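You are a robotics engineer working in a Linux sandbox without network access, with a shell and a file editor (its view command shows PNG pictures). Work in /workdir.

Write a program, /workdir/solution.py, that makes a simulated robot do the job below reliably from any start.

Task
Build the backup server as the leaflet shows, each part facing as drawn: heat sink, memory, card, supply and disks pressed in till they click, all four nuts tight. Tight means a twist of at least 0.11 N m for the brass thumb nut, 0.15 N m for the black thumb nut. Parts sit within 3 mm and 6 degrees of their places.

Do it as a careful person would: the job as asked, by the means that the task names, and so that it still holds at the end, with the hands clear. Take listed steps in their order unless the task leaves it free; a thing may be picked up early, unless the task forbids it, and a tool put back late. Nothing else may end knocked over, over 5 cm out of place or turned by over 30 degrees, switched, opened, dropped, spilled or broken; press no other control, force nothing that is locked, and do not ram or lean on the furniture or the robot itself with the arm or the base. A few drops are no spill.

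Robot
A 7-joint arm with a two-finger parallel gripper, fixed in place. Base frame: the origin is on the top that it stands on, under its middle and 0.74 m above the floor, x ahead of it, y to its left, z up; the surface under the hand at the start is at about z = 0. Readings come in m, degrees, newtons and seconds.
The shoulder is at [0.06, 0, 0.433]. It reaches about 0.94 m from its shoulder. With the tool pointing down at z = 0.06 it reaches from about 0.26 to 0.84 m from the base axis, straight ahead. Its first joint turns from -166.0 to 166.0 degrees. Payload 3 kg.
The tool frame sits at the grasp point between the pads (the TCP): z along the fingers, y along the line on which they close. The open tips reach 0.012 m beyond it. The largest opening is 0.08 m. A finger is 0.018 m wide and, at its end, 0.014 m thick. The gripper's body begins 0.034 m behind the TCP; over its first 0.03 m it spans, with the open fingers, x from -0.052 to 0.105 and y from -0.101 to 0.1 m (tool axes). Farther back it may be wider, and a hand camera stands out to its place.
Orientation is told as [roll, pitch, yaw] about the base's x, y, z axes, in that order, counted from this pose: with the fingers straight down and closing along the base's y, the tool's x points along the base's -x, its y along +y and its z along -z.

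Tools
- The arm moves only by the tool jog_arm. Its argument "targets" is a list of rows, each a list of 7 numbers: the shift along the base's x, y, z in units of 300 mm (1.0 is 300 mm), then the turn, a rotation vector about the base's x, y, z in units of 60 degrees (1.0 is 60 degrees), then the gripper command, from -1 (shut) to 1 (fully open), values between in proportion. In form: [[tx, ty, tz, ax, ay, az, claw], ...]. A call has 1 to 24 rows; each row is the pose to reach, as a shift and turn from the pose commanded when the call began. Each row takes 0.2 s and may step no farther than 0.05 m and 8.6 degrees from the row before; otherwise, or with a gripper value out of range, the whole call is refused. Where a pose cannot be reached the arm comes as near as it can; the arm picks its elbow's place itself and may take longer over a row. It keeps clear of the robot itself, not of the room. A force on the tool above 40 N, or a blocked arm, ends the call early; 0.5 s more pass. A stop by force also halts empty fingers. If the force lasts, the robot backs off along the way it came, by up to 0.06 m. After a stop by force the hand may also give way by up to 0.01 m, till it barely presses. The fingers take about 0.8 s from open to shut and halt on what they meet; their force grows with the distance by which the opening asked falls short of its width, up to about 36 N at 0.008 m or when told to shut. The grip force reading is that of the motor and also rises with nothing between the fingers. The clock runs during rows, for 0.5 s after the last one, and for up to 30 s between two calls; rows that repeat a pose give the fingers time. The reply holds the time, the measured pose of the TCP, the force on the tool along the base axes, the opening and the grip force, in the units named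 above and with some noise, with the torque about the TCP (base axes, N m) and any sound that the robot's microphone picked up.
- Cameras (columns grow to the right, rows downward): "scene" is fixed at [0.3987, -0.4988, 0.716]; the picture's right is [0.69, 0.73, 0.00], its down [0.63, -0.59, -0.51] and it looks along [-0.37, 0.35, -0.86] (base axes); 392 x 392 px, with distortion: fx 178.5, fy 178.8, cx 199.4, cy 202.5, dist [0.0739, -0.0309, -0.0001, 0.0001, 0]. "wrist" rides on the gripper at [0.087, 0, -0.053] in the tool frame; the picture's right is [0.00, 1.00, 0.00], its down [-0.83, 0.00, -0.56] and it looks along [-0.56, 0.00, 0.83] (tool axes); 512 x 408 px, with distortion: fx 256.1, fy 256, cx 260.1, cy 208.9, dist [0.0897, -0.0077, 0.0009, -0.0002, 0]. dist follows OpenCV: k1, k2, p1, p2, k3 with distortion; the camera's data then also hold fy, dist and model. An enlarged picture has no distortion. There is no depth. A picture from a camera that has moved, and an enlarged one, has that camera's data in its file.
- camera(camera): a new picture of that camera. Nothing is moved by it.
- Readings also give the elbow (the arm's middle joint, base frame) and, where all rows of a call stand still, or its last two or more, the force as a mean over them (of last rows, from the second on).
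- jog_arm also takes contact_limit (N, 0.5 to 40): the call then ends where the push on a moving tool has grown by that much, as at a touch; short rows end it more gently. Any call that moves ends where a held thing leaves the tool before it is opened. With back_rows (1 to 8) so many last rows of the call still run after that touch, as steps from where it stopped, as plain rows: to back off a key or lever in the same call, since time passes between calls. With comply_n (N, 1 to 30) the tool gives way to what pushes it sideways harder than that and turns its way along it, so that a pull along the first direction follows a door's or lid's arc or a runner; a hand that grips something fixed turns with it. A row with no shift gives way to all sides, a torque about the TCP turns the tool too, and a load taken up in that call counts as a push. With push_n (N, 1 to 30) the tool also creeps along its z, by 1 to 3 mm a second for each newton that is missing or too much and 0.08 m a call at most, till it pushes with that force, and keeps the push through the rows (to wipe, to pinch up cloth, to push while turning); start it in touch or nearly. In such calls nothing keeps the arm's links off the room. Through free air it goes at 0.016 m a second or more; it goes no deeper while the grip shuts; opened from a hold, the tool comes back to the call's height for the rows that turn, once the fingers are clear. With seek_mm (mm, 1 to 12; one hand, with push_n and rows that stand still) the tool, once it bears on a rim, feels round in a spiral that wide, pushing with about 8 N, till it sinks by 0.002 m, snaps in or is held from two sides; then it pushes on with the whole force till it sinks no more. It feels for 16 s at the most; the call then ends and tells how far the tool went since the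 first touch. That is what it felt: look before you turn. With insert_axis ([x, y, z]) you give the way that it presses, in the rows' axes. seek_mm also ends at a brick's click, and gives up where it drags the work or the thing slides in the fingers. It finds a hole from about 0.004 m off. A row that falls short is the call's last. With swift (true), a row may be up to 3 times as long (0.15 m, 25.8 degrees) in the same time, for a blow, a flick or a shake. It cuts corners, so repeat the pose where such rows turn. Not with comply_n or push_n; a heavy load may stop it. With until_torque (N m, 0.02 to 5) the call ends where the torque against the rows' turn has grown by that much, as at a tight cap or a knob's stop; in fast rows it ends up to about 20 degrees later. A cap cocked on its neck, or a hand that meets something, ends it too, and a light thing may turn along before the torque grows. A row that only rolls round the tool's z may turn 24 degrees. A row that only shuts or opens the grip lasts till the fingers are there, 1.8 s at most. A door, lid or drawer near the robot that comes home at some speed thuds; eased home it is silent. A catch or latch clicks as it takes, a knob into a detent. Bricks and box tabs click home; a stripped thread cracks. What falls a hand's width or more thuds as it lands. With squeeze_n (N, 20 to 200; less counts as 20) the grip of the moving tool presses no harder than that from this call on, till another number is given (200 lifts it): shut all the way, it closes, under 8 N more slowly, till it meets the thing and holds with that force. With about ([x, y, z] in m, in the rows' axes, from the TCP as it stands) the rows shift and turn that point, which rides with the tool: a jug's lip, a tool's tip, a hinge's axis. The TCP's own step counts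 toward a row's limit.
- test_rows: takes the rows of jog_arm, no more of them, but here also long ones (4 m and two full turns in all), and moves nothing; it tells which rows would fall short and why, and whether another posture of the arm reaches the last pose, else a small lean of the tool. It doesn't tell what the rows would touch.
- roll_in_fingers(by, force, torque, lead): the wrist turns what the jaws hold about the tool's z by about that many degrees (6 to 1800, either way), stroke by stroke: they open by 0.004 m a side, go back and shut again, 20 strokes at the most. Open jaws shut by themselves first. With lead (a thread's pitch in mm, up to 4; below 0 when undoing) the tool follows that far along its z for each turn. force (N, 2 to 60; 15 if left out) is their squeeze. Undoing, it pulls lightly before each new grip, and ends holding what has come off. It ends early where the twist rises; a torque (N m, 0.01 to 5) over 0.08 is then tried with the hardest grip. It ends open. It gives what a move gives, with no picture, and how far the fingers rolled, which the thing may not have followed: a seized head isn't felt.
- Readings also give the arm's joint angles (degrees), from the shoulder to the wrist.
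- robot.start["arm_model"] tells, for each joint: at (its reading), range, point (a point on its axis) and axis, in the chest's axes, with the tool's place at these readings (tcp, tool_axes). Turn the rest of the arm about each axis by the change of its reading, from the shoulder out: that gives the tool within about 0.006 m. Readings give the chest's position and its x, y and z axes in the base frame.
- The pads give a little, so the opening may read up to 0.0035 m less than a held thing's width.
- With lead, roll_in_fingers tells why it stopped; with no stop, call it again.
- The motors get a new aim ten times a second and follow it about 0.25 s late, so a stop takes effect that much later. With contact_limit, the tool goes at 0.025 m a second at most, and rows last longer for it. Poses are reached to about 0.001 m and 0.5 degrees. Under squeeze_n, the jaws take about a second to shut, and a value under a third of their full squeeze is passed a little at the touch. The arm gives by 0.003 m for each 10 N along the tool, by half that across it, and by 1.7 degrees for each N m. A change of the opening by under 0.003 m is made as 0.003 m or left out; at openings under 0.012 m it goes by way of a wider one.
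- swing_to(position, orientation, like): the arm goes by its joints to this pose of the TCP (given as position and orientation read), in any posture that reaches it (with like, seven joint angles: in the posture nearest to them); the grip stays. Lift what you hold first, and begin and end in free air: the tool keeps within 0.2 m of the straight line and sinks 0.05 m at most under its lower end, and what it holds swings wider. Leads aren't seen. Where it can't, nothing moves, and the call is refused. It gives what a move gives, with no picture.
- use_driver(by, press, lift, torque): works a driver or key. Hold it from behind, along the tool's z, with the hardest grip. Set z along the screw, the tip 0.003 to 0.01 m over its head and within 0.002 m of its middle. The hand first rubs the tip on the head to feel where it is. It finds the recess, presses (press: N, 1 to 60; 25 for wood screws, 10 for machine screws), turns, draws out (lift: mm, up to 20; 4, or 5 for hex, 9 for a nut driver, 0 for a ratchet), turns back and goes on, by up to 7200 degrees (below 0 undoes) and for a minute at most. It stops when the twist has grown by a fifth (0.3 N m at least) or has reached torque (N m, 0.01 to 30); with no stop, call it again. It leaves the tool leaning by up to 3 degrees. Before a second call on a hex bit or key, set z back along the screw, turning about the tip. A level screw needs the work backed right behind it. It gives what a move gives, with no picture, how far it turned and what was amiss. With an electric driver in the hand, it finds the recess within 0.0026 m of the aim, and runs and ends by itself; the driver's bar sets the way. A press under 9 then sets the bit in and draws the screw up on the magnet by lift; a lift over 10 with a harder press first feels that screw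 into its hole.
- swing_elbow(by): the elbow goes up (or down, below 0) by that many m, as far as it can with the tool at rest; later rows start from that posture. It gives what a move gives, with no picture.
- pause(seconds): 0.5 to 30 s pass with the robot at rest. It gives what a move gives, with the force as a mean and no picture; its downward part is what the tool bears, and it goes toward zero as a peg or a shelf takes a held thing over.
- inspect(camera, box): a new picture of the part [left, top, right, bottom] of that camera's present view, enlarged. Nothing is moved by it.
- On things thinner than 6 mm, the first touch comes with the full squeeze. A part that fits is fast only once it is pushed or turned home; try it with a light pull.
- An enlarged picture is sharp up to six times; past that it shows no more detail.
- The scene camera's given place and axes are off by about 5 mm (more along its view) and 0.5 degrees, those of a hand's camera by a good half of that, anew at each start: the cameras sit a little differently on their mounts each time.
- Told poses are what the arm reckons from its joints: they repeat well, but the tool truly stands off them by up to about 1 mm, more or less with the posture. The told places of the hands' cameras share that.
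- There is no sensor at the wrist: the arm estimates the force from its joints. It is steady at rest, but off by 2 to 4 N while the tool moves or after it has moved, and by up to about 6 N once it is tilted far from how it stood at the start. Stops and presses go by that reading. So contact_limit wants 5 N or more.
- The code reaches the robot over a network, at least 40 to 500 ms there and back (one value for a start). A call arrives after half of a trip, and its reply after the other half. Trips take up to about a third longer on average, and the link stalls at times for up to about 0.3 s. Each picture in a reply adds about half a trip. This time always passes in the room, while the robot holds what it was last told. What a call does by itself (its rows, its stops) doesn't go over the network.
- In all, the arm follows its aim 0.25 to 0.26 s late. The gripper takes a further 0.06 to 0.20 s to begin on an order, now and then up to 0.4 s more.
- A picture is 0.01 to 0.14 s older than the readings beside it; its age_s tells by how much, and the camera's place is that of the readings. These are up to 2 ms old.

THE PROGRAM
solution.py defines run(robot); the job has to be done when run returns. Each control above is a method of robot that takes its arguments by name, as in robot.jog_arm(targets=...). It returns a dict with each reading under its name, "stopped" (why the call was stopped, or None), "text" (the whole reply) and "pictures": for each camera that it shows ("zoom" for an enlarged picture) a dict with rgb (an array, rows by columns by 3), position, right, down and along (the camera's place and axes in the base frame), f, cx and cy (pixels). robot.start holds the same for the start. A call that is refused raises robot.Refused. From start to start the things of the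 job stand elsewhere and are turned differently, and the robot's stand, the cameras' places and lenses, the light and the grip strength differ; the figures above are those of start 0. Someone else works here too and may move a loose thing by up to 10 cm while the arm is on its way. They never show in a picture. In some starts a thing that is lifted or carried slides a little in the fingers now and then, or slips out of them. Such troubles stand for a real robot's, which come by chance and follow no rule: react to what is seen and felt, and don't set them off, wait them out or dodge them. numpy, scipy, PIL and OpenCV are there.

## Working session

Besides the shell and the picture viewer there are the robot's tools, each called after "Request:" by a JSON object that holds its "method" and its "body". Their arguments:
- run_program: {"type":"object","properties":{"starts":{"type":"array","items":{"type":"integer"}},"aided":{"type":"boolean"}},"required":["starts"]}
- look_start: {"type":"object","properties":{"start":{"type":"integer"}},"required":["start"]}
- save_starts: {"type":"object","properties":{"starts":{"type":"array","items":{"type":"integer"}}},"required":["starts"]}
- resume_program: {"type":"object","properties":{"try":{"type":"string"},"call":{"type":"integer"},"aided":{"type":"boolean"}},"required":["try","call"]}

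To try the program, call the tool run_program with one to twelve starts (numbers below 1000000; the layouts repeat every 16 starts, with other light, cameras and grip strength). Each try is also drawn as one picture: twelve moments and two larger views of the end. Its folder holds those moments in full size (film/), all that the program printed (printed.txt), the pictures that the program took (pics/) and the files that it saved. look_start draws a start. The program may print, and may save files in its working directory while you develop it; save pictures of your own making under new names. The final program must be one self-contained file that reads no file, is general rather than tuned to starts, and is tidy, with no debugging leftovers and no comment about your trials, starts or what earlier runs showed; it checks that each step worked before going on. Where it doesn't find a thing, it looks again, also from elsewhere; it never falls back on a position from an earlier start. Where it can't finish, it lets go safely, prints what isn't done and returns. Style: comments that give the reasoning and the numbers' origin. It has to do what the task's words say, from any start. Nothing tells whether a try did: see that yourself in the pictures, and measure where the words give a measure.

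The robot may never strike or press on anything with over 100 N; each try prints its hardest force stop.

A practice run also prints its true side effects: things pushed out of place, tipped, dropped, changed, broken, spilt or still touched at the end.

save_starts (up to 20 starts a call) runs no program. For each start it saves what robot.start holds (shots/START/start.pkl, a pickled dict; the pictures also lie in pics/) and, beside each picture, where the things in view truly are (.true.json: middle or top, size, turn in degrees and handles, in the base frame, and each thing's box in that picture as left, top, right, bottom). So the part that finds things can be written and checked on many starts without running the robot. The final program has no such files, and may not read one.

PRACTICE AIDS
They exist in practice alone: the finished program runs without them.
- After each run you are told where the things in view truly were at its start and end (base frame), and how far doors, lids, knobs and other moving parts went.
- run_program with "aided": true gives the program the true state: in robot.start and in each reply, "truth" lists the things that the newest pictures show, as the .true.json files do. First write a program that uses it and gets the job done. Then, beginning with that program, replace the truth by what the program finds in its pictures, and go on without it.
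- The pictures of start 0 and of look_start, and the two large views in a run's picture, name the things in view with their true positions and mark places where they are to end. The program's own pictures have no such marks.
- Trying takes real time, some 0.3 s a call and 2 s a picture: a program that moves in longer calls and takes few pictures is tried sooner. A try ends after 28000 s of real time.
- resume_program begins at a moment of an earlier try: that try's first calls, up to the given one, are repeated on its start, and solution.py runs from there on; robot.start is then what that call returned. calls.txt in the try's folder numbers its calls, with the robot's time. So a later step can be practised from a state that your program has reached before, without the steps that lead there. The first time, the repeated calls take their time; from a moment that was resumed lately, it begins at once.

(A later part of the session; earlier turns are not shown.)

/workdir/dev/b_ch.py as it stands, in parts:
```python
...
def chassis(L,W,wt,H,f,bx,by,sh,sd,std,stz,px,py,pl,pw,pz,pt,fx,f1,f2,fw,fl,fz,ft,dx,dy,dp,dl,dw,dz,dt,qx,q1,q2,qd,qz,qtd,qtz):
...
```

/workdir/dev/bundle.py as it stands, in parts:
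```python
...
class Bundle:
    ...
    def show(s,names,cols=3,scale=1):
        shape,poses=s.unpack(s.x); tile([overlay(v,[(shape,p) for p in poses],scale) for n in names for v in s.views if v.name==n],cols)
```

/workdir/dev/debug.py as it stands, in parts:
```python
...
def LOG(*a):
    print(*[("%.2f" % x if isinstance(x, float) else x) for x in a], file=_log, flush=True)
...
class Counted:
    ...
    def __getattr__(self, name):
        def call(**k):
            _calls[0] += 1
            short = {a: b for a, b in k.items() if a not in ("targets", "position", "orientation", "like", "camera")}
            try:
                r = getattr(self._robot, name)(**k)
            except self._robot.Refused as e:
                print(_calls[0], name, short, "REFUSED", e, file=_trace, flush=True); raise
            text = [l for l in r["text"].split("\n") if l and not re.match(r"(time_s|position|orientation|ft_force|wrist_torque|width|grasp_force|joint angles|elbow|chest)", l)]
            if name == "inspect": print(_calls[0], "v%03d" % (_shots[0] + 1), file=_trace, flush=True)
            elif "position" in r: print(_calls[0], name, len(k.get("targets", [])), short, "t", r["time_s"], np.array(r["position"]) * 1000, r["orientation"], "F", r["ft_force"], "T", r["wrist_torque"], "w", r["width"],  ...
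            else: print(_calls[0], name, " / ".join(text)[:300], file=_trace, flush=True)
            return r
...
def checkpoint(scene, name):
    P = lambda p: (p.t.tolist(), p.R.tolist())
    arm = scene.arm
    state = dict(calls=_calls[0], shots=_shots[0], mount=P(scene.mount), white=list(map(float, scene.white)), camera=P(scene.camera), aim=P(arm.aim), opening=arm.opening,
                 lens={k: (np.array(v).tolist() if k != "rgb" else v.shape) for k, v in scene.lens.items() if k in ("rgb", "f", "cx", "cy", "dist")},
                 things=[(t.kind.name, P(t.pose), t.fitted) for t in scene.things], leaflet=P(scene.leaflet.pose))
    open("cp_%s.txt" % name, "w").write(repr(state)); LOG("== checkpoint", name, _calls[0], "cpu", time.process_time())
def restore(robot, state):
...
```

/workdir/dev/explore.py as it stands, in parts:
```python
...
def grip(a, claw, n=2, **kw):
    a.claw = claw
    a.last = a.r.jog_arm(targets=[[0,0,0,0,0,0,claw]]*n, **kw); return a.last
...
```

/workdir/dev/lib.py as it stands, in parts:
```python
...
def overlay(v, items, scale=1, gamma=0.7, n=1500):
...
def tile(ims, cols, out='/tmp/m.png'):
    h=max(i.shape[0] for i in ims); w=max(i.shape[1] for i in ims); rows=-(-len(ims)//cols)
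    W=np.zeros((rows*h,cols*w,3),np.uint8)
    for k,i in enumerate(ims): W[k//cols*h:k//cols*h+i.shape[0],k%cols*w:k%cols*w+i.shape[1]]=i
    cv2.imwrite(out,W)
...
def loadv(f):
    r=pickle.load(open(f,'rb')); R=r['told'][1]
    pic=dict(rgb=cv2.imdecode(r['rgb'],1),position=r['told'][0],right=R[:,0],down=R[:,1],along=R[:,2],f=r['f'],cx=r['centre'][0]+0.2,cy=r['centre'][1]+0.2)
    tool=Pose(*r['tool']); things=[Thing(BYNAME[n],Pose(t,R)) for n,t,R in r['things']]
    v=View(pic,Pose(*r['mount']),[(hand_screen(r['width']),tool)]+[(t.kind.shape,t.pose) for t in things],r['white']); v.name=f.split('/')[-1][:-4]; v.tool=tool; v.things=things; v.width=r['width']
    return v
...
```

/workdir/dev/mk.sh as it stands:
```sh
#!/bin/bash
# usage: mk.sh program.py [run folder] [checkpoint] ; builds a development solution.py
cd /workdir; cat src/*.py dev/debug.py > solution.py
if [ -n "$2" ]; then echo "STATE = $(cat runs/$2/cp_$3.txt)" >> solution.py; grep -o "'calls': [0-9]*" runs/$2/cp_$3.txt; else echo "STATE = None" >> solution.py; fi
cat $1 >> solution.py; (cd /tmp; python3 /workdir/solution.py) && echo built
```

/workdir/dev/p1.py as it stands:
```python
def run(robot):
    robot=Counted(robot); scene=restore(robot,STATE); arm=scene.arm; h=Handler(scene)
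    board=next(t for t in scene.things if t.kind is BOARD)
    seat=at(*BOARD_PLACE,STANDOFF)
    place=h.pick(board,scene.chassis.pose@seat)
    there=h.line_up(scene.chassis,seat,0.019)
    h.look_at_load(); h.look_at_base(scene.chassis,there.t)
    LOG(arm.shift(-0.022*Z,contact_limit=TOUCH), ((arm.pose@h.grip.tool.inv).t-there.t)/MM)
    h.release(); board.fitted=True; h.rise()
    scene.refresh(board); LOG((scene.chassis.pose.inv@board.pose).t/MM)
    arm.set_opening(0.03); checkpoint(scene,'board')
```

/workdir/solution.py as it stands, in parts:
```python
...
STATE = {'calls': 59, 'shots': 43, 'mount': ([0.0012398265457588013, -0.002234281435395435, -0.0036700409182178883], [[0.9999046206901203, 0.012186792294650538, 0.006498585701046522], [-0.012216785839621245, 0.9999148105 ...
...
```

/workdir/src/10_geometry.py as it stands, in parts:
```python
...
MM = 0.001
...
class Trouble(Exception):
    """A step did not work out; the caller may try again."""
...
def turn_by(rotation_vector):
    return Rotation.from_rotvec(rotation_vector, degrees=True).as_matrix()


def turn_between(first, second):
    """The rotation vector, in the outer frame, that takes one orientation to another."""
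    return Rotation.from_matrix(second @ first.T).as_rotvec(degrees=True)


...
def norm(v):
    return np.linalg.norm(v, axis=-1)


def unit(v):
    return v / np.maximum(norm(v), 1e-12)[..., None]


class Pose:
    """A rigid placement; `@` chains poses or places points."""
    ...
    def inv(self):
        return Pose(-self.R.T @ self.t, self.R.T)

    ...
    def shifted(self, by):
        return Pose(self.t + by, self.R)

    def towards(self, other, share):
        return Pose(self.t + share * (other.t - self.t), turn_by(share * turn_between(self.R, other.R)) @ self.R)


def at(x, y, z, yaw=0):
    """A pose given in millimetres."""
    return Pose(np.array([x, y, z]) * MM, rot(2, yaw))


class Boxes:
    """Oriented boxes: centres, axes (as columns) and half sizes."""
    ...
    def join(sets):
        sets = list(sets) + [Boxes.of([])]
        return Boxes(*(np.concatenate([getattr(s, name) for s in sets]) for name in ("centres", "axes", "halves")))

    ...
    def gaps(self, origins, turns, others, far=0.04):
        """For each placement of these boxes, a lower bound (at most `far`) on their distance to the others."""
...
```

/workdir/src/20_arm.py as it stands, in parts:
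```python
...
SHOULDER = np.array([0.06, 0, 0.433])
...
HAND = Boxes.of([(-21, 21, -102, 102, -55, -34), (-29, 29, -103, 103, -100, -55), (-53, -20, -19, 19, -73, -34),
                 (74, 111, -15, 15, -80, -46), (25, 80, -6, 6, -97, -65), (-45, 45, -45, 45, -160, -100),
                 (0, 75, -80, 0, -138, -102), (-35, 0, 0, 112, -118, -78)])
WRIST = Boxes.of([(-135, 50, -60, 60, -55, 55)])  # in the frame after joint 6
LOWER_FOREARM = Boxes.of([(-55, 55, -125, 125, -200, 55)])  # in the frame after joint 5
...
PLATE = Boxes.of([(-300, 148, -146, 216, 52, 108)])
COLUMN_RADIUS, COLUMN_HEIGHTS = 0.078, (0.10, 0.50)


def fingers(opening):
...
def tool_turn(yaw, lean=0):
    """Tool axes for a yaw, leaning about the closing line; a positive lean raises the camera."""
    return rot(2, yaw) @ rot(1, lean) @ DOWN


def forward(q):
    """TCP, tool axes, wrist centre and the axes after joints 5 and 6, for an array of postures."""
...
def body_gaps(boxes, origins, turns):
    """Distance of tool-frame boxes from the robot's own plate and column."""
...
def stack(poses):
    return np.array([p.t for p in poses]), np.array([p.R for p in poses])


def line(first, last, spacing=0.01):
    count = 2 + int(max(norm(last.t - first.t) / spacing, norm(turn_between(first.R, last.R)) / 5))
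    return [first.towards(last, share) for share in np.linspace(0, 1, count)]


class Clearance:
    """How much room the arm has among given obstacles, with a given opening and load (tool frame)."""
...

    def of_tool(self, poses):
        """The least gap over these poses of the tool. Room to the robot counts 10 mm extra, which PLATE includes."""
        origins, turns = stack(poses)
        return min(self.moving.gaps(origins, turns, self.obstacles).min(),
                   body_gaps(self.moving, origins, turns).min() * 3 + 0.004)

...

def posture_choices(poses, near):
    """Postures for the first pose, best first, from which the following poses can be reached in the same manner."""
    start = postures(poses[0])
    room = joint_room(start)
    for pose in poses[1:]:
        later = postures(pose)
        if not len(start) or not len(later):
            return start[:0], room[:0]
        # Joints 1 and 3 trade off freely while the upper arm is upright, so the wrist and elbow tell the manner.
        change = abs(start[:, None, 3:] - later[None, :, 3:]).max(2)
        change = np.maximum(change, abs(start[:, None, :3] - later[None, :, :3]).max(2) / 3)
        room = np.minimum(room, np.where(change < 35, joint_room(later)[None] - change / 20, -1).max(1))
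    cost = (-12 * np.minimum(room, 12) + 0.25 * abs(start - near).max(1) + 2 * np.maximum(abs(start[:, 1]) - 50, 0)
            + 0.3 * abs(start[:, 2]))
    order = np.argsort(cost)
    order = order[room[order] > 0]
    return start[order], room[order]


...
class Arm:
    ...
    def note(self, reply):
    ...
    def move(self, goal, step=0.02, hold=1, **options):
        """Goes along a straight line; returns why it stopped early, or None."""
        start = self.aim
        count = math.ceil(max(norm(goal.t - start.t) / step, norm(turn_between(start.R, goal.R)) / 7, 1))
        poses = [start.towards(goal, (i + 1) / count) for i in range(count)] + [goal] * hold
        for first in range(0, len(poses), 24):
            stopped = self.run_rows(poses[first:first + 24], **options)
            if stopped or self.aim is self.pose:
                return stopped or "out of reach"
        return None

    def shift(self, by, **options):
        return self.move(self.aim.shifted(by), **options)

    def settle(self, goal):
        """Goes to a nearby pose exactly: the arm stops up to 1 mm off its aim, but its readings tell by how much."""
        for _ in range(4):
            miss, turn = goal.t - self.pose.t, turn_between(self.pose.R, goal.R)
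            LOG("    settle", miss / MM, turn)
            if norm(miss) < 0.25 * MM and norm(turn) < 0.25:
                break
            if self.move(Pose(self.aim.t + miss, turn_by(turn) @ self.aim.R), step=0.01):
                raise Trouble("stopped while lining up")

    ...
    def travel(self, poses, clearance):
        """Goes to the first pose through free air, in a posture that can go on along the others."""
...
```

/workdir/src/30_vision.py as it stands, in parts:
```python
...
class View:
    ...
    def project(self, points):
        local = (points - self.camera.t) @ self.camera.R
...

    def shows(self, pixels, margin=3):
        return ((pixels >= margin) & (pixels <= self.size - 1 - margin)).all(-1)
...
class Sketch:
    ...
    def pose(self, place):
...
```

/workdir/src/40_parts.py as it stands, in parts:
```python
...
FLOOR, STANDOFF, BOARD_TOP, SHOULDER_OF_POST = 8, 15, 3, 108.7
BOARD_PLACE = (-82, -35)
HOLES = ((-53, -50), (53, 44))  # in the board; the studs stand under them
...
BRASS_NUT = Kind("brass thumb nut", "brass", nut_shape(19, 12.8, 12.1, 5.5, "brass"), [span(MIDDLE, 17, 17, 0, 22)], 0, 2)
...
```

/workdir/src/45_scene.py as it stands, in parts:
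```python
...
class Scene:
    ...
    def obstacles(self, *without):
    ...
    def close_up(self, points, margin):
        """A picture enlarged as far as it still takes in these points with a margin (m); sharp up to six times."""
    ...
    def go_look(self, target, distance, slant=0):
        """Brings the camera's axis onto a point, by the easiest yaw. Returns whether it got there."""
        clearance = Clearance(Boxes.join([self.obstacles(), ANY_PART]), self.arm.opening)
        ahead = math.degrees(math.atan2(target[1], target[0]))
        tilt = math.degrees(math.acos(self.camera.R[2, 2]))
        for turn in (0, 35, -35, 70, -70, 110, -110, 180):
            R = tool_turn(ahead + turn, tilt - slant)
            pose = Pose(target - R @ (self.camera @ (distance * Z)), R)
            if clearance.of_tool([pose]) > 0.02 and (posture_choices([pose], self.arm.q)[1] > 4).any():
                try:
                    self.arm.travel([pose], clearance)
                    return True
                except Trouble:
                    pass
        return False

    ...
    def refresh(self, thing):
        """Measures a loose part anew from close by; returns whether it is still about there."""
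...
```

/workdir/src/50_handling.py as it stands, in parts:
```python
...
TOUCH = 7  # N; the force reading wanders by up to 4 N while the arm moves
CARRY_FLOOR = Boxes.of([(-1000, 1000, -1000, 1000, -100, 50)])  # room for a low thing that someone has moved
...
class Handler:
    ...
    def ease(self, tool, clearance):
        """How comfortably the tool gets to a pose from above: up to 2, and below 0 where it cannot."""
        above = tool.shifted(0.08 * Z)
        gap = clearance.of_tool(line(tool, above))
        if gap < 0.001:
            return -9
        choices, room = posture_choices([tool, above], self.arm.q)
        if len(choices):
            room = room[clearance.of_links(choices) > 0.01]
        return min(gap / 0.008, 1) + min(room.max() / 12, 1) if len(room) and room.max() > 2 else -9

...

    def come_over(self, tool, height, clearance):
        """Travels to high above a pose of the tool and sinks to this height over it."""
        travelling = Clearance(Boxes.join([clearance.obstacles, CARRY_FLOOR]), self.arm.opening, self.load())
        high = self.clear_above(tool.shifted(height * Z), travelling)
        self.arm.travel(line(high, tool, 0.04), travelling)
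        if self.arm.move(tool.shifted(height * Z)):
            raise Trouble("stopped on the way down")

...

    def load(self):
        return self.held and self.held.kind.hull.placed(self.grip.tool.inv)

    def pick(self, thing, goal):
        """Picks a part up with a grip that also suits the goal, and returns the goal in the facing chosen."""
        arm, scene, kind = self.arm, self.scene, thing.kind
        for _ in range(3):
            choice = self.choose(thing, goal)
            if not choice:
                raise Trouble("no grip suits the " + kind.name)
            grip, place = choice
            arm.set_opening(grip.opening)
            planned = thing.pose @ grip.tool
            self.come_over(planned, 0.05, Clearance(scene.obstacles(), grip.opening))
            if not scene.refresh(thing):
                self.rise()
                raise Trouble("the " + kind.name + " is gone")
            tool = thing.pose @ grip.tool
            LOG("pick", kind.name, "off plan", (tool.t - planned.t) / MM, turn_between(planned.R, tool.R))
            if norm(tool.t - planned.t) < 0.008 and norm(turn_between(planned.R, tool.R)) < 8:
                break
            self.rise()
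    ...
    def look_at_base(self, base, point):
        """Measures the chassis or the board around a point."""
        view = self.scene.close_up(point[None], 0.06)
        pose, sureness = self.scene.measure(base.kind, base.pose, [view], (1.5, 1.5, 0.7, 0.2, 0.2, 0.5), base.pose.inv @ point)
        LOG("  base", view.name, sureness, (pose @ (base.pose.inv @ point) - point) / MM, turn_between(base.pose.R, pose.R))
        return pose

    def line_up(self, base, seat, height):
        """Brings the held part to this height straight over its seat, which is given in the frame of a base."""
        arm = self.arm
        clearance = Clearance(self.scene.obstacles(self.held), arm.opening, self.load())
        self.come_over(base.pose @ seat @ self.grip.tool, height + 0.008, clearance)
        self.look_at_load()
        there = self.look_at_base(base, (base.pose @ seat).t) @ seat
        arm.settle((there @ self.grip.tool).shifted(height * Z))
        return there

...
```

```bash
cd /workdir && cat runs/017_start3/log.txt; cut -c1-330 runs/017_start3/trace.txt; tail -3 runs/017_start3/calls.txt
```

```text
choose mainboard [5.93, 5.86, 5.63]
  refresh v044 [0.69, 0.24] [352.03 342.34   8.36] -88.17 0.07
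  flat 0.69 [352.04 342.35   8.32] -88.17 0.01
pick mainboard off plan [ 1.77 -0.94 -1.01] [-0.04 -0.14 -0.01]
    settle [  1.6   -1.05 -29.18] [-0.18 -0.41  0.03]
    settle [0.8  0.05 0.22] [0.11 0.1  0.03]
    settle [-0.5  -0.35  0.52] [0.11 0.1  0.03]
    settle [-0.4  -0.15 -0.48] [0.11 0.1  0.03]
  gripped 21.60 [-0.2  -0.35 -0.12]
60 jog_arm 2 {'squeeze_n': 200} t 55.2 [397.6 279.2 265.7] [-0.2, 34.1, 34.9] F [3.5, 1.0, -0.7] T [-0.25, 0.31, -0.01] w 0.031 0.0 | mean force: [3.44, 0.99, -0.68] / joints allow a turn about the tool's z of: [120.0, -220.0]
61 swing_to 0 {} t 57.6 [340.6 360.2  97.1] [0.3, -0.1, 91.9] F [0.5, 0.1, 1.1] T [0.05, -0.07, 0.01] w 0.031 0.1 | 
62 test_rows every row is in reach
63 jog_arm 2 {} t 58.7 [340.9 360.1  77.5] [0.4, -0.2, 91.8] F [0.0, 0.2, -0.2] T [0.01, -0.09, -0.12] w 0.031 0.0 | joints allow a turn about the tool's z of: [210.0, -220.0]
64 v044
65 jog_arm 4 {} t 61.1 [341.7 359.   48.1] [-0.1, 0.1, 91.8] F [-0.8, -0.2, 0.7] T [-0.03, -0.18, -0.09] w 0.031 0.2 | joints allow a turn about the tool's z of: [210.0, -220.0]
66 jog_arm 2 {} t 62.1 [343.  359.4  47.8] [-0.1, 0.1, 91.8] F [-1.5, 0.5, 0.4] T [-0.09, -0.24, -0.11] w 0.031 0.0 | joints allow a turn about the tool's z of: [210.0, -220.0]
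67 jog_arm 2 {} t 63.1 [342.9 359.2  48.8] [-0.1, 0.1, 91.8] F [-0.2, 0.6, 0.5] T [-0.08, -0.08, -0.15] w 0.031 0.0 | joints allow a turn about the tool's z of: [210.0, -220.0]
68 jog_arm 2 {} t 64.1 [342.3 358.9  48.4] [-0.1, 0.1, 91.8] F [0.5, 1.2, -0.9] T [-0.08, 0.0, -0.12] w 0.031 0.0 | joints allow a turn about the tool's z of: [210.0, -220.0]
69 jog_arm 3 {'contact_limit': 7} t 65.8 [342.3 358.9  26.2] [-0.1, 0.1, 91.8] F [0.8, 0.5, 1.6] T [-0.11, 0.03, -0.02] w 0.031 0.1 | joints allow a turn about the tool's z of: [210.0, -220.0]
70 jog_arm 2 {'squeeze_n': 200} t 67.2 [342.3 358.7  26.2] [-0.1, 0.1, 91.8] F [-1.1, 0.8, 1.4] T [0.23, 0.21, -0.09] w 0.0216 42.1 | mean force: [0.8, 0.1, 1.77] / joints allow a turn about the tool's z of: [210.0, -220.0]
71 jog_arm 6 {} t 69.0 [341.9 358.8  51.5] [-0.1, 0.1, 91.8] F [0.4, 1.5, -2.4] T [-0.11, -0.05, -0.09] w 0.0216 42.4 | joints allow a turn about the tool's z of: [210.0, -220.0]
72 jog_arm 4 {} t 70.3 [342.  358.8 101.2] [0.0, 0.1, 91.8] F [1.7, 1.0, -3.0] T [-0.15, 0.29, 0.0] w 0.0216 42.0 | joints allow a turn about the tool's z of: [210.0, -220.0]
73 swing_to 0 {} t 72.4 [406.  396.2 189.1] [-16.9, -3.1, 117.2] F [-2.5, 1.0, -2.8] T [-0.06, -0.38, -0.25] w 0.0216 42.2 | 
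74 swing_to {} REFUSED it found no way there; nothing moved
75 swing_to 0 {} t 75.6 [259.3  59.4  99.9] [-0.7, 0.2, 91.5] F [1.4, 1.1, -0.7] T [0.09, 0.23, -0.08] w 0.0216 42.7 | 
76 swing_to {} REFUSED it found no way there; nothing moved
77 swing_to {} REFUSED it found no way there; nothing moved
78 swing_to {} REFUSED it found no way there; nothing moved
72 70.3 s jog_arm
73 72.4 s swing_to
74 75.6 s swing_to
```

```bash
cd /workdir && python3 - <<'EOF'
p='dev/debug.py'; s=open(p).read()
s=s.replace('''print(_calls[0], name, short, "REFUSED", e, file=_trace, flush=True); raise''','''_calls[0] -= 1; print("--", name, {a: np.round(b, 3).tolist() for a, b in k.items() if a != "targets"}, "REFUSED", e, file=_trace, flush=True); raise''')
s=s.replace('''"|", " / ".join(text), file=_trace''','''("q %s" % np.round(r["joint angles"]).astype(int) if name == "swing_to" else ""), "|", " / ".join(text).replace("joints allow a turn about the tool's z of", "roll"), file=_trace''')
open(p,'w').write(s)
EOF
cat > /tmp/t.py <<'EOF'
exec(open('/workdir/dev/lib.py').read())
for t in ([.253,.053,.1],):
    p=Pose(t,tool_turn(91)); c,r=posture_choices(line(p,p.shifted(-0.067*Z),0.04),np.array([40,20,0,130,0,30,0.]))
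    print(np.c_[c,r][::4].round())
    q=c[:1]; tcp,turns,wrist,fifth,sixth=forward(c); print(body_gaps(WRIST,wrist,sixth)[::4], body_gaps(HAND,tcp,turns)[:1],body_gaps(LOWER_FOREARM,wrist,fifth)[::4])
EOF
python3 /tmp/t.py; grep -n "def \|like" dev/explore.py | head -30
```

```text
[[ -12.   22.    8.  161. -138.    5.   43.   13.]
 [  -5.   22.    4.  160. -144.    3.   52.   14.]
 [   2.   23.    2.  158. -152.    1.   64.   12.]
 [  42.   22.   -8.  161.  138.    5. -194.   13.]
 [   3.   23.    1.  158. -154.    1.   67.   10.]
 [ -32.   23.   22.  165. -127.   11.   25.    9.]
 [  38.   22.   -6.  160.  142.    3. -200.    9.]
 [ -46.   26.   33.  167. -122.   16.   16.    7.]
 [ -57.   29.   40.  168. -119.   21.   10.    6.]
 [  36.   22.   -5.  160.  144.    3. -203.    6.]
 [-113.  -24.  154.  165.  125.   12. -173.    9.]
 [ 134.  -26. -147.  167. -122.   16.   16.    7.]
 [-103.  -26.  147.  167.  122.   16. -167.    7.]
 [ -78.   40.   53.  171. -117.   35.   -2.    3.]
 [ 148.  -23. -158.  165. -127.   11.   25.    6.]
 [ -87.  -31.  136.  169.  118.   24. -158.    5.]
 [ 114.   44.  -55.  171.  117.   40. -146.    3.]
 [ 119.   48.  -56.  172.  117.   44. -143.    2.]
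 [  97.  -44. -126.  171. -117.   39.   -5.    3.]
 [  93.  -48. -124.  172. -117.   44.   -8.    2.]
 [  88.  -53. -123.  173. -118.   49.  -11.    1.]
 [  84.  -57. -123.  173. -119.   54.  -14.    1.]]
[0.04  0.04  0.04  0.04  0.04  0.04  0.04  0.04  0.04  0.04  0.04  0.04  0.04  0.04  0.04  0.04  0.04  0.04  0.04  0.04  0.04  0.038] [0.015] [ 0.04   0.04   0.04   0.04   0.04   0.017  0.04   0.002 -0.003  0.04   0.01   0.002  0.001 -0.011  0.017 -0.005 -0.015 -0.018 -0.014 -0.018 -0.022 -0.027]
4:def ori2R(o): return Rot.from_euler('xyz', o, degrees=True).as_matrix() @ R0
5:def R2ori(R): return Rot.from_matrix(R @ R0).as_euler('xyz', degrees=True)
6:def Rz(a): return Rot.from_euler('z', a, degrees=True).as_matrix()
8:    def __init__(s, robot):
11:    def rows(s, p, R, step=0.045, astep=8.0):
15:    def move(s, p, R=None, step=0.045, astep=8.0, hold=1, **kw):
27:    def shot(s, name, box=None, cam='wrist'):
34:def look_pose(target, dist, tilt, yaw):
40:def brief(r):
42:def grip(a, claw, n=2, **kw):
50:def rot(axis,a):
53:def fk(q):
58:def ik(p,R,step=2.0):
74:def margin(Q): return np.minimum(Q-LIM[:,0],LIM[:,1]-Q)
75:def pick_q(a,p,R):
81:def swing_q(a,q,n=1):
85:        try: r=a.r.swing_to(position=[float(x) for x in p],orientation=[float(x) for x in R2ori(R)],like=[float(x) for x in qi])
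91:def swing(a,p,R,n=1):
94:def zoom(a,n,X,w):
```

View /workdir/runs/017_start3/film.png

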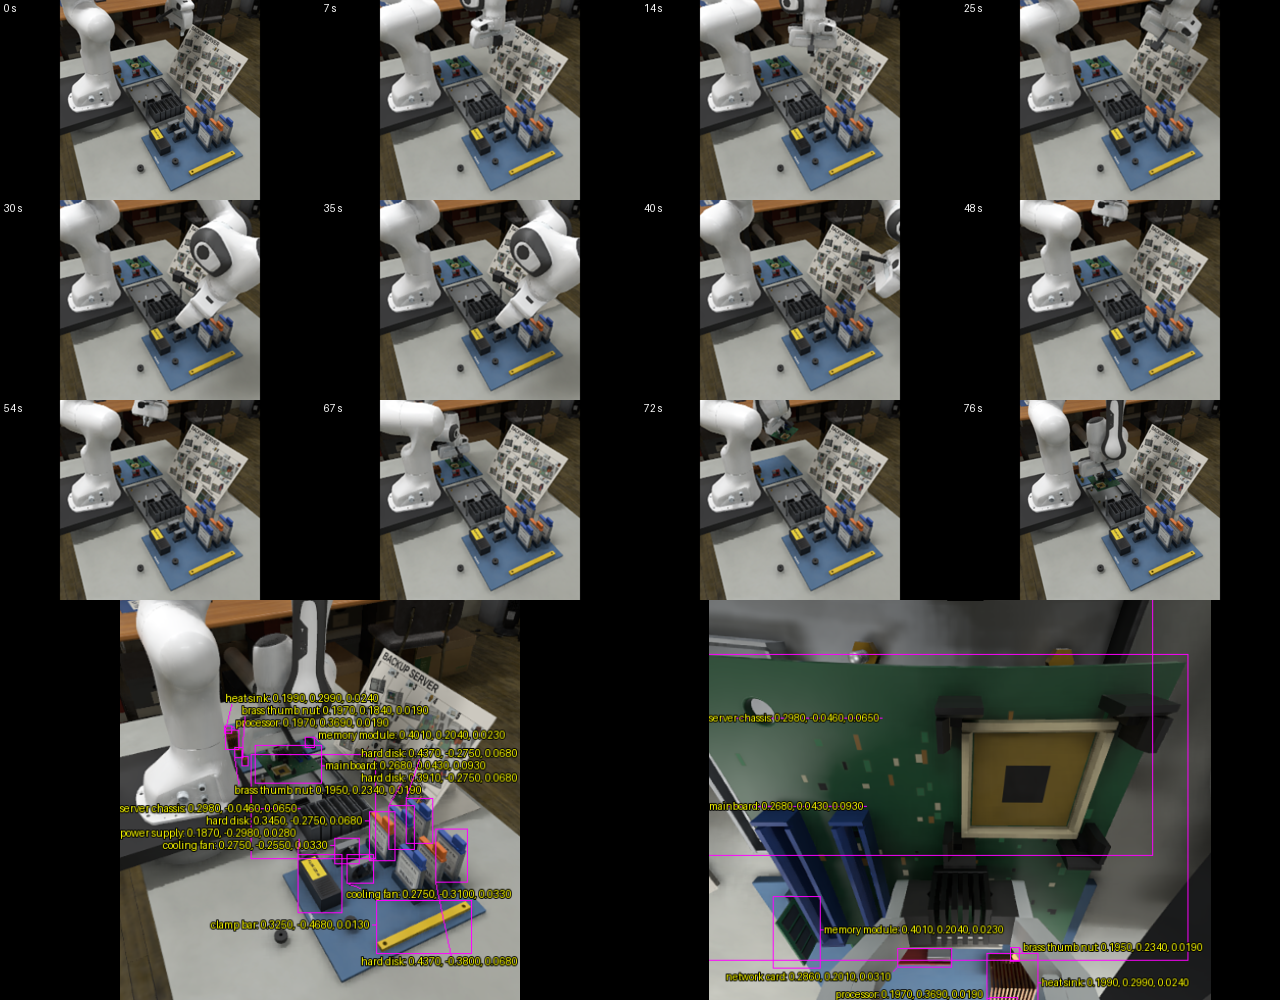

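```bash
cd /workdir && python3 - <<'EOF'
p='src/20_arm.py'; s=open(p).read()
a=s.index('    def of_tool'); b=s.index('def posture_choices')
s=s[:a]+'''    def to_things(self, poses):
        return self.moving.gaps(*stack(poses), self.obstacles).min()

    def to_body(self, poses):
        return body_gaps(self.moving, *stack(poses)).min()

    def is_open(self, pose):
        """Whether a swing can begin or end here."""
        return self.to_things([pose]) > 0.028 and self.to_body([pose]) > SWING_MARGIN + 0.004

    def of_links(self, q):
        _, _, wrist, fifth, sixth = forward(q)
        return np.minimum.reduce([WRIST.gaps(wrist, sixth, self.obstacles), body_gaps(WRIST, wrist, sixth) + 0.01,
                                  LOWER_FOREARM.gaps(wrist, fifth, self.obstacles)])

    def of_postures(self, q):
        tcp, turns = forward(q)[:2]
        return np.minimum.reduce([self.moving.gaps(tcp, turns, self.obstacles), self.of_links(q),
                                  4 * (body_gaps(self.moving, tcp, turns) - SWING_MARGIN) + 0.01])


'''+s[b:]
s=s.replace('''COLUMN_RADIUS, COLUMN_HEIGHTS = 0.078, (0.10, 0.50)
''','''COLUMN_RADIUS, COLUMN_HEIGHTS = 0.078, (0.10, 0.50)
SWING_MARGIN = 0.024  # swing_to keeps this much farther off them than jog_arm does
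''')
s=s.replace('''        for _ in range(4):
            miss, turn = goal.t - self.pose.t, turn_between(self.pose.R, goal.R)
            LOG("    settle", miss / MM, turn)
            if norm(miss) < 0.25 * MM and norm(turn) < 0.25:
                break
            if self.move(Pose(self.aim.t + miss, turn_by(turn) @ self.aim.R), step=0.01):
''','''        for gain in (1, 0.7, 0.7, 0.7):  # the joints stick and slip by some 0.4 mm, so a full correction overshoots
            miss, turn = goal.t - self.pose.t, turn_between(self.pose.R, goal.R)
            LOG("    settle", miss / MM, turn)
            if norm(miss[:2]) < 0.4 * MM and abs(miss[2]) < 1 * MM and norm(turn) < 0.3:
                break
            if self.move(Pose(self.aim.t + gain * miss, turn_by(gain * turn) @ self.aim.R), step=0.008):
''')
open(p,'w').write(s)
p='src/45_scene.py'; s=open(p).read()
s=s.replace("clearance.of_tool([pose]) > 0.02 and","clearance.is_open(pose) and")
open(p,'w').write(s)
p='src/50_handling.py'; s=open(p).read()
s=s.replace('''        gap = clearance.of_tool(line(tool, above))
        if gap < 0.001:
            return -9
''','''        gap = min(clearance.to_things(line(tool, above)), 0.5 * clearance.to_body(line(tool, above)) + 0.001)
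        if gap < 0.001:
            return -9
''')
a=s.index('    def come_over'); b=s.index('    def load(')
s=s[:a]+'''    def travelling(self):
        return Clearance(Boxes.join([self.scene.obstacles(self.held), CARRY_FLOOR]), self.arm.opening, self.load())

    def way_out(self, tool):
        """The shortest way, straight up and then away from the robot, to where a swing can begin or end."""
        clearance, outward = self.travelling(), unit((tool.t - SHOULDER) * [1, 1, 0])
        for up, out in sorted(itertools.product(np.arange(0, 0.22, 0.01), np.arange(0, 0.07, 0.01)), key=sum):
            above = tool.shifted(up * Z)
            if clearance.is_open(above.shifted(out * outward)) and clearance.to_things([above]) > 0.02:
                return above, above.shifted(out * outward)
        raise Trouble("no open air above " + np.array2string(tool.t, precision=3))

    def come_over(self, tool, height):
        """Travels to high above a pose of the tool and sinks to this height over it."""
        above, outside = self.way_out(tool.shifted(height * Z))
        self.arm.travel(line(outside, above, 0.04) + line(above, tool, 0.04)[1:], self.travelling())
        if self.arm.follow([above, tool.shifted(height * Z)]):
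            raise Trouble("stopped on the way down")

    def rise(self):
        return self.arm.follow(self.way_out(self.arm.aim))

'''+s[b:]
s=s.replace("self.come_over(planned, 0.05, Clearance(scene.obstacles(), grip.opening))","self.come_over(planned, 0.05)")
s=s.replace('''        clearance = Clearance(self.scene.obstacles(self.held), arm.opening, self.load())
        self.come_over(base.pose @ seat @ self.grip.tool, height + 0.008, clearance)''','''        self.come_over(base.pose @ seat @ self.grip.tool, height + 0.008)''')
open(p,'w').write(s)
p='src/20_arm.py'; s=open(p).read()
a=s.index('    def move('); b=s.index('        for first in range(0, len(poses), 24)')
s=s[:a]+'''    def move(self, goal, **options):
        return self.follow([goal], **options)

    def follow(self, corners, step=0.02, **options):
        """Goes along straight lines; returns why it stopped early, or None."""
        poses = [self.aim]
        for goal in corners:
            start = poses[-1]
            count = math.ceil(max(norm(goal.t - start.t) / step, norm(turn_between(start.R, goal.R)) / 7))
            poses += [start.towards(goal, (i + 1) / count) for i in range(count)] + [goal]
        poses = poses[1:]
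'''+s[b:]
open(p,'w').write(s)
EOF
dev/mk.sh dev/p1.py 016_start3 survey
cat > dev/l.sh <<'EOF'
#!/bin/bash
# shows log and trace of the newest run
cd /workdir; r=${2:-$(ls runs | tail -1)}; echo $r
case $1 in l) cut -c1-200 runs/$r/log.txt;; t) cut -c1-400 runs/$r/trace.txt;; esac
EOF
chmod +x dev/l.sh
```

```text
'calls': 59
built
```

Request:
{"method": "resume_program", "body": {"try": "016_start3", "call": 59}}

```text
start 3: the program ran to its end; ended at 87 s after 28 calls; force stops 0; side effects: none; picture: runs/018_start3/film.png
truly, at the start (base frame, m): server chassis middle [0.298, -0.046, 0.065], turned -90.0 degrees; mainboard middle [0.353, 0.343, 0.02], turned -89.0 degrees; processor middle [0.197, 0.369, 0.019], turned -89.0 degrees; cooling fan middle [0.275, -0.255, 0.033], turned -90.0 degrees; cooling fan middle [0.275, -0.31, 0.033], turned -90.0 degrees; clamp bar middle [0.325, -0.468, 0.013], turned -90.0 degrees; brass thumb nut middle [0.195, 0.234, 0.019], turned -89.0 degrees; brass thumb nut middle [0.197, 0.184, 0.019], turned -89.0 degrees; heat sink middle [0.199, 0.299, 0.024], turned -89.0 degrees; memory module middle [0.401, 0.204, 0.023], turned -89.0 degrees; memory module middle [0.351, 0.203, 0.023], turned -89.0 degrees; network card middle [0.286, 0.201, 0.031], turned -89.0 degrees; power supply middle [0.187, -0.298, 0.028], turned -90.0 degrees; hard disk middle [0.391, -0.275, 0.068], turned -90.0 degrees; hard disk middle [0.345, -0.275, 0.068], turned -90.0 degrees; hard disk middle [0.437, -0.275, 0.068], turned -90.0 degrees
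truly, at the end (base frame, m): server chassis middle [0.298, -0.046, 0.065], turned -90.0 degrees; mainboard middle [0.263, 0.036, 0.027], turned -90.0 degrees; processor middle [0.197, 0.369, 0.019], turned -89.0 degrees; cooling fan middle [0.275, -0.255, 0.033], turned -90.0 degrees; cooling fan middle [0.275, -0.31, 0.033], turned -90.0 degrees; clamp bar middle [0.325, -0.468, 0.013], turned -90.0 degrees; brass thumb nut middle [0.195, 0.234, 0.019], turned -89.0 degrees; brass thumb nut middle [0.197, 0.184, 0.019], turned -89.0 degrees; heat sink middle [0.199, 0.299, 0.024], turned -89.0 degrees; memory module middle [0.401, 0.204, 0.023], turned -89.0 degrees; network card middle [0.286, 0.201, 0.031], turned -89.0 degrees; power supply middle [0.187, -0.298, 0.028], turned -90.0 degrees; hard disk middle [0.391, -0.275, 0.068], turned -90.0 degrees; hard disk middle [0.345, -0.275, 0.068], turned -90.0 degrees; hard disk middle [0.437, -0.275, 0.068], turned -90.0 degrees; hard disk middle [0.437, -0.38, 0.068], turned -90.0 degrees
```

```bash
cd /workdir && dev/l.sh l; dev/l.sh t | tail -22
```

```text
018_start3
choose mainboard [5.63, 4.38, 4.32]
  refresh v044 [0.72, 0.24] [352.89 341.76   8.72] -88.14 0.22
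  flat 0.72 [352.89 341.77   8.62] -88.13 0.02
pick mainboard off plan [ 2.59 -1.52 -0.71] [-0.04 -0.12  0.04]
    settle [  2.45  -1.73 -28.77] [ 0.21 -0.27  0.17]
    settle [ 0.25 -0.13  0.23] [-0.19 -0.09 -0.33]
    settle [ 0.05 -0.03  0.13] [-0.1   0.22  0.07]
  gripped 21.20 [ 0.55 -0.47  0.27]
  load v045 0.69 [ 1.21 -0.01 -0.38] [-0.11  0.11  0.26]
  base v046 0.00 [-0.  0.  0.] [0. 0. 0.]
    settle [-0.18  0.94 -8.07] [-0.11  0.08 -0.42]
    settle [-0.38  0.14  0.63] [-0.11  0.08  0.08]
    settle [ 1.12  0.54 -0.27] [ 0.29 -0.22  0.08]
    settle [-0.28  0.04  0.33] [-0.21 -0.02  0.08]
  load v047 0.69 [-0.22  0.12 -0.  ] [0.02 0.04 0.02]
  base v048 0.00 [-0.  0.  0.] [0. 0. 0.]
stopped in row 2: the force on the tool changed by as much as was asked; the commanded pose now lies on the row's line, as far along as the tool got [ 0.12  0.18 13.82]
  refresh v049 [0.7, 0.24] [263.86  35.07  15.48] -89.20 0.28
[-80.71 -33.46  15.47]
== checkpoint board 87 cpu 2.85
66 jog_arm 5 {} t 63.5 [343.1 358.6  58.9] [-0.2, -0.1, -177.8] F [0.5, 0.5, -0.3] T [0.01, -0.04, -0.1] w 0.031 0.1  | roll: [300.0, -130.0]
67 jog_arm 2 {} t 64.5 [343.3 358.5  59. ] [-0.1, 0.2, -178.2] F [-0.1, 1.5, -1.1] T [-0.11, -0.09, -0.05] w 0.031 0.2  | roll: [300.0, -130.0]
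68 jog_arm 3 {'contact_limit': 7} t 66.1 [343.9 358.   37.3] [-0.1, 0.2, -178.2] F [0.3, 1.8, 0.8] T [-0.13, -0.01, 0.06] w 0.031 0.1  | roll: [300.0, -130.0]
69 jog_arm 2 {'squeeze_n': 200} t 67.5 [343.9 358.   37.4] [-0.2, 0.2, -178.1] F [1.0, 2.0, 0.0] T [-0.13, 0.03, 0.07] w 0.0212 41.8  | mean force: [0.23, 1.77, 1.07] / roll: [300.0, -130.0]
70 jog_arm 6 {} t 69.3 [343.4 358.2  62.1] [-0.1, 0.1, -178.2] F [-0.5, 2.0, -3.5] T [-0.18, -0.13, 0.0] w 0.0212 42.5  | roll: [300.0, -130.0]
71 jog_arm 5 {} t 71.0 [342.8 358.4 112.4] [-0.1, 0.1, -178.2] F [0.1, 1.8, -2.9] T [-0.1, 0.06, -0.05] w 0.0212 42.0  | mean force: [-0.07, 1.84, -2.62] / roll: [300.0, -130.0]
72 swing_to 0 {} t 72.7 [416.1 373.  198.5] [-2.4, 20.6, -154.0] F [-1.8, 2.2, -3.1] T [-0.11, -0.23, -0.18] w 0.0212 42.0 q [ 18  20  20 138 -74   8 -98] | 
73 swing_to 0 {} t 75.0 [253.8  52.9 111.1] [-0.2, 0.4, -179.0] F [0.8, 1.4, -2.2] T [0.01, 0.15, -0.05] w 0.0212 42.2 q [  -7   19    5  162 -139    2  -44] | 
74 test_rows every row is in reach
75 jog_arm 5 {} t 76.7 [253.8  53.1  71.2] [-0.2, 0.4, -179.0] F [0.7, 0.3, 0.0] T [-0.02, 0.06, -0.06] w 0.0212 41.8  | roll: [60.0, -80.0]
76 v045
77 v046
78 jog_arm 3 {} t 78.8 [254.   53.9  62.5] [-0.2, 0.4, -179.5] F [-0.2, -0.2, 0.1] T [0.05, -0.05, 0.0] w 0.0212 42.2  | roll: [60.0, -170.0]
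79 jog_arm 2 {} t 79.8 [252.5  53.5  63.4] [0.2, 0.1, -179.5] F [-0.6, 1.2, -0.9] T [-0.08, -0.07, -0.03] w 0.0212 42.0  | roll: [60.0, -170.0]
80 jog_arm 2 {} t 80.7 [253.9  54.   62.8] [-0.3, 0.3, -179.5] F [-0.7, 0.5, -1.5] T [-0.06, -0.12, -0.06] w 0.0212 41.9  | roll: [60.0, -170.0]
81 v047
82 v048
83 jog_arm 3 {'contact_limit': 7} t 82.5 [253.6  53.9  58. ] [-0.3, 0.4, -179.5] F [0.3, 0.5, -1.7] T [0.0, -0.1, -0.21] w 0.0212 42.4  | roll: [60.0, -170.0] / stopped in row 2: the force on the tool changed by as much as was asked; the commanded pose now lies on the row's line, as far along as the tool got
84 jog_arm 2 {'squeeze_n': 200} t 83.7 [253.6  54.   58. ] [-0.3, 0.4, -179.5] F [-0.5, 0.7, -0.9] T [-0.04, -0.1, -0.18] w 0.0322 0.1  | mean force: [-0.36, 0.59, -0.95] / roll: [60.0, -170.0]
85 jog_arm 4 {} t 85.1 [253.6  54.5  97.5] [-0.3, 0.4, -179.5] F [1.4, 1.4, -0.6] T [-0.13, 0.09, -0.18] w 0.0322 0.1  | mean force: [1.19, 1.3, -0.65] / roll: [50.0, -80.0]
86 v049
87 jog_arm 2 {'squeeze_n': 200} t 86.7 [253.6  54.5  97.4] [-0.3, 0.4, -179.5] F [1.3, 1.3, -0.6] T [-0.14, 0.09, -0.17] w 0.0292 0.1  | mean force: [1.37, 1.35, -0.6] / roll: [50.0, -80.0]
```

```bash
cd /workdir && cat > dev/show.py <<'EOF'
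exec(open('/workdir/dev/lib.py').read())
# usage: show.py run cols scale v... : saved views with the things known at that time drawn in
run=sys.argv[1]; run=sorted(glob.glob('/workdir/runs/*'))[-1].split('/')[-1] if run=='.' else run
ims=[]
for n in sys.argv[4:]:
    v=loadv(f'/workdir/runs/{run}/v{int(n.rstrip("r")):03d}.pkl')
    ims.append(overlay(v,[] if n.endswith('r') else [(t.kind.shape,t.pose) for t in v.things if v.shows(v.project(t.middle),-400)],float(sys.argv[3]),n=500))
tile(ims,int(sys.argv[2]))
EOF
python3 dev/show.py . 3 1 44 45 46 49
```

```text
(no output)
```

View /tmp/m.png

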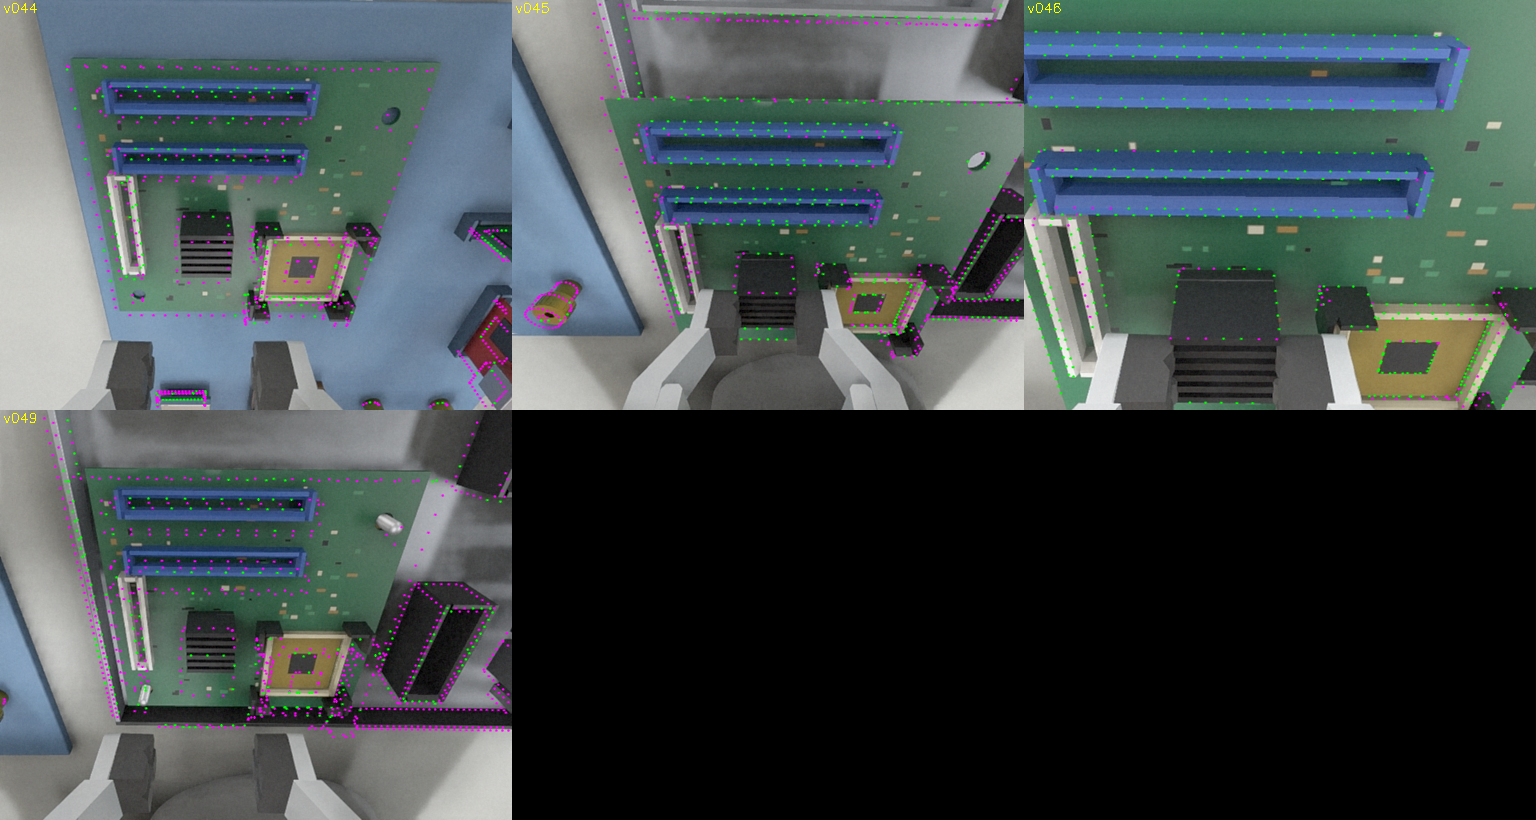

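```bash
cd /workdir && python3 - <<'EOF'
p='src/50_handling.py'; s=open(p).read()
s=s.replace("view = self.scene.close_up(point[None], 0.06)","view = self.scene.close_up(point[None], 0.045 + (self.held.kind.shape.radius if self.held else 0))")
open(p,'w').write(s)
EOF
cat > dev/p2.py <<'EOF'
def run(robot):
    robot=Counted(robot); scene=restore(robot,STATE); arm=scene.arm; h=Handler(scene)
    nut=next(t for t in scene.things if t.kind is BRASS_NUT)
    seat=at(*np.add(BOARD_PLACE,HOLES[1]),STANDOFF+BOARD_TOP)
    place=h.pick(nut,scene.chassis.pose@seat)
    there=h.line_up(scene.chassis,scene.chassis.pose.inv@place,0.016)
    off=lambda: ((arm.pose@h.grip.tool.inv).t-there.t)/MM
    LOG(arm.shift(-0.016*Z,contact_limit=TOUCH,step=0.002), off())
    for by in (360,720):
        arm.note(robot.roll_in_fingers(by=by,lead=1.0,torque=0.14)); arm.aim=arm.pose; LOG(off())
        scene.refresh(nut)
    checkpoint(scene,'x')
EOF
dev/mk.sh dev/p2.py 018_start3 board
```

```text
'calls': 87
built
```

Request:
{"method": "resume_program", "body": {"try": "018_start3", "call": 87}}

```text
start 3: the program ran to its end; ended at 186 s after 28 calls; force stops 0; side effects: none; picture: runs/019_start3/film.png
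truly, at the start (base frame, m): server chassis middle [0.298, -0.046, 0.065], turned -90.0 degrees; mainboard middle [0.353, 0.343, 0.02], turned -89.0 degrees; processor middle [0.197, 0.369, 0.019], turned -89.0 degrees; cooling fan middle [0.275, -0.255, 0.033], turned -90.0 degrees; cooling fan middle [0.275, -0.31, 0.033], turned -90.0 degrees; clamp bar middle [0.325, -0.468, 0.013], turned -90.0 degrees; brass thumb nut middle [0.195, 0.234, 0.019], turned -89.0 degrees; brass thumb nut middle [0.197, 0.184, 0.019], turned -89.0 degrees; heat sink middle [0.199, 0.299, 0.024], turned -89.0 degrees; memory module middle [0.401, 0.204, 0.023], turned -89.0 degrees; memory module middle [0.351, 0.203, 0.023], turned -89.0 degrees; network card middle [0.286, 0.201, 0.031], turned -89.0 degrees; power supply middle [0.187, -0.298, 0.028], turned -90.0 degrees; hard disk middle [0.391, -0.275, 0.068], turned -90.0 degrees; hard disk middle [0.345, -0.275, 0.068], turned -90.0 degrees; hard disk middle [0.437, -0.275, 0.068], turned -90.0 degrees
truly, at the end (base frame, m): server chassis middle [0.298, -0.046, 0.065], turned -90.0 degrees; mainboard middle [0.264, 0.036, 0.027], turned -90.0 degrees; processor middle [0.197, 0.369, 0.019], turned -89.0 degrees; cooling fan middle [0.275, -0.255, 0.033], turned -90.0 degrees; cooling fan middle [0.275, -0.31, 0.033], turned -90.0 degrees; clamp bar middle [0.325, -0.468, 0.013], turned -90.0 degrees; brass thumb nut middle [0.308, -0.017, 0.031], turned -84.0 degrees; brass thumb nut middle [0.197, 0.184, 0.019], turned -89.0 degrees; heat sink middle [0.199, 0.299, 0.024], turned -89.0 degrees; network card middle [0.286, 0.201, 0.031], turned -89.0 degrees; power supply middle [0.187, -0.298, 0.028], turned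 -90.0 degrees; hard disk middle [0.391, -0.275, 0.068], turned -90.0 degrees; hard disk middle [0.345, -0.275, 0.068], turned -90.0 degrees; hard disk middle [0.437, -0.275, 0.068], turned -90.0 degrees; hard disk middle [0.437, -0.38, 0.068], turned -90.0 degrees; hard disk middle [0.391, -0.38, 0.068], turned -90.0 degrees
```

```bash
cd /workdir && dev/l.sh l; dev/l.sh t | tail -8
```

```text
019_start3
choose brass thumb nut [5.36, 5.34, 5.33, 5.31, 5.29, 5.22]
  refresh v050 [0.75] [196.39 233.67   8.95] 2.16 0.32
  flat 0.73 [196.38 233.47   8.69] 1.54 0.03
pick brass thumb nut off plan [ 1.77  0.21 -2.43] [ 0.25 -0.23 -0.  ]
    settle [  1.69   0.37 -30.71] [ 0.4  -0.07  0.14]
    settle [ 0.29 -0.63 -0.01] [-0.27 -0.27  0.14]
    settle [-0.51 -0.03 -0.01] [-0.12  0.21 -0.36]
    settle [ 0.09  0.27 -0.01] [ 0.32 -0.03  0.14]
  gripped 16.60 [-0.09  0.53  0.11]
  load v051 0.87 [ 0.27  0.29 -0.  ] [-0.22 -0.1  -0.01]
  base v052 0.50 [ 1.44 -1.67  0.24] [-0.11  0.17 -0.09]
    settle [ 1.04 -2.41 -7.54] [ 0.06  0.16 -0.02]
    settle [ 0.44 -0.41 -0.24] [ 0.06  0.16 -0.02]
    settle [-0.26  1.09 -0.34] [ 0.06  0.16 -0.02]
    settle [ 0.44 -0.31 -0.14] [ 0.06  0.16 -0.02]
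stopped in row 7: the force on the tool changed by as much as was asked; the commanded pose now lies on the row's line, as far along as the tool got [0.24 0.19 4.84]
[-1.18  0.5   4.16]
  refresh v053 [0.06] [310.56 -17.6   44.15] 0.50 1.58
[-1.18  0.55  3.36]
  refresh v054 [0.05] [310.99 -16.02  44.71] 0.60 0.25
== checkpoint x 115 cpu 1.71
108 jog_arm 2 {} t 112.9 [308.5 -18.6  57.7] [-0.5, 0.1, -119.4] F [0.3, 2.2, -0.9] T [-0.18, 0.05, -0.06] w 0.0166 42.1  | roll: [310.0, -120.0]
109 jog_arm 2 {} t 113.9 [307.8 -17.2  57.5] [-0.5, 0.1, -119.4] F [0.5, 1.7, -0.4] T [-0.12, 0.07, -0.07] w 0.0166 42.3  | roll: [310.0, -120.0]
110 jog_arm 2 {} t 114.9 [307.9 -17.3  57.3] [-1.0, 0.1, -119.4] F [0.3, 1.6, -0.3] T [-0.14, 0.03, -0.06] w 0.0166 42.1  | roll: [310.0, -120.0]
111 jog_arm 9 {'contact_limit': 7} t 116.9 [308.6 -17.4  46.2] [-1.0, 0.1, -119.4] F [0.3, 0.2, 0.1] T [-0.05, 0.03, -0.02] w 0.0166 42.0  | roll: [310.0, -120.0] / stopped in row 7: the force on the tool changed by as much as was asked; the commanded pose now lies on the row's line, as far along as the tool got
112 roll_in_fingers 0 {'by': 360, 'lead': 1.0, 'torque': 0.14} t 135.8 [308.1 -17.7  45.5] [0.9, 0.1, 60.7] F [1.2, 1.0, 0.6] T [-0.1, 0.08, -0.01] w 0.0278 0.1  | mean force: [1.05, 1.03, 0.46] / fingers rolled: 360.0 / strokes: 3
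113 v053
114 roll_in_fingers 0 {'by': 720, 'lead': 1.0, 'torque': 0.14} t 186.1 [308.1 -17.8  44.7] [1.1, -0.2, 60.1] F [0.3, 0.1, -0.5] T [0.16, -0.01, -0.04] w 0.0278 0.1  | mean force: [0.12, 0.21, -0.54] / fingers rolled: 720.0 / strokes: 6
115 v054
```

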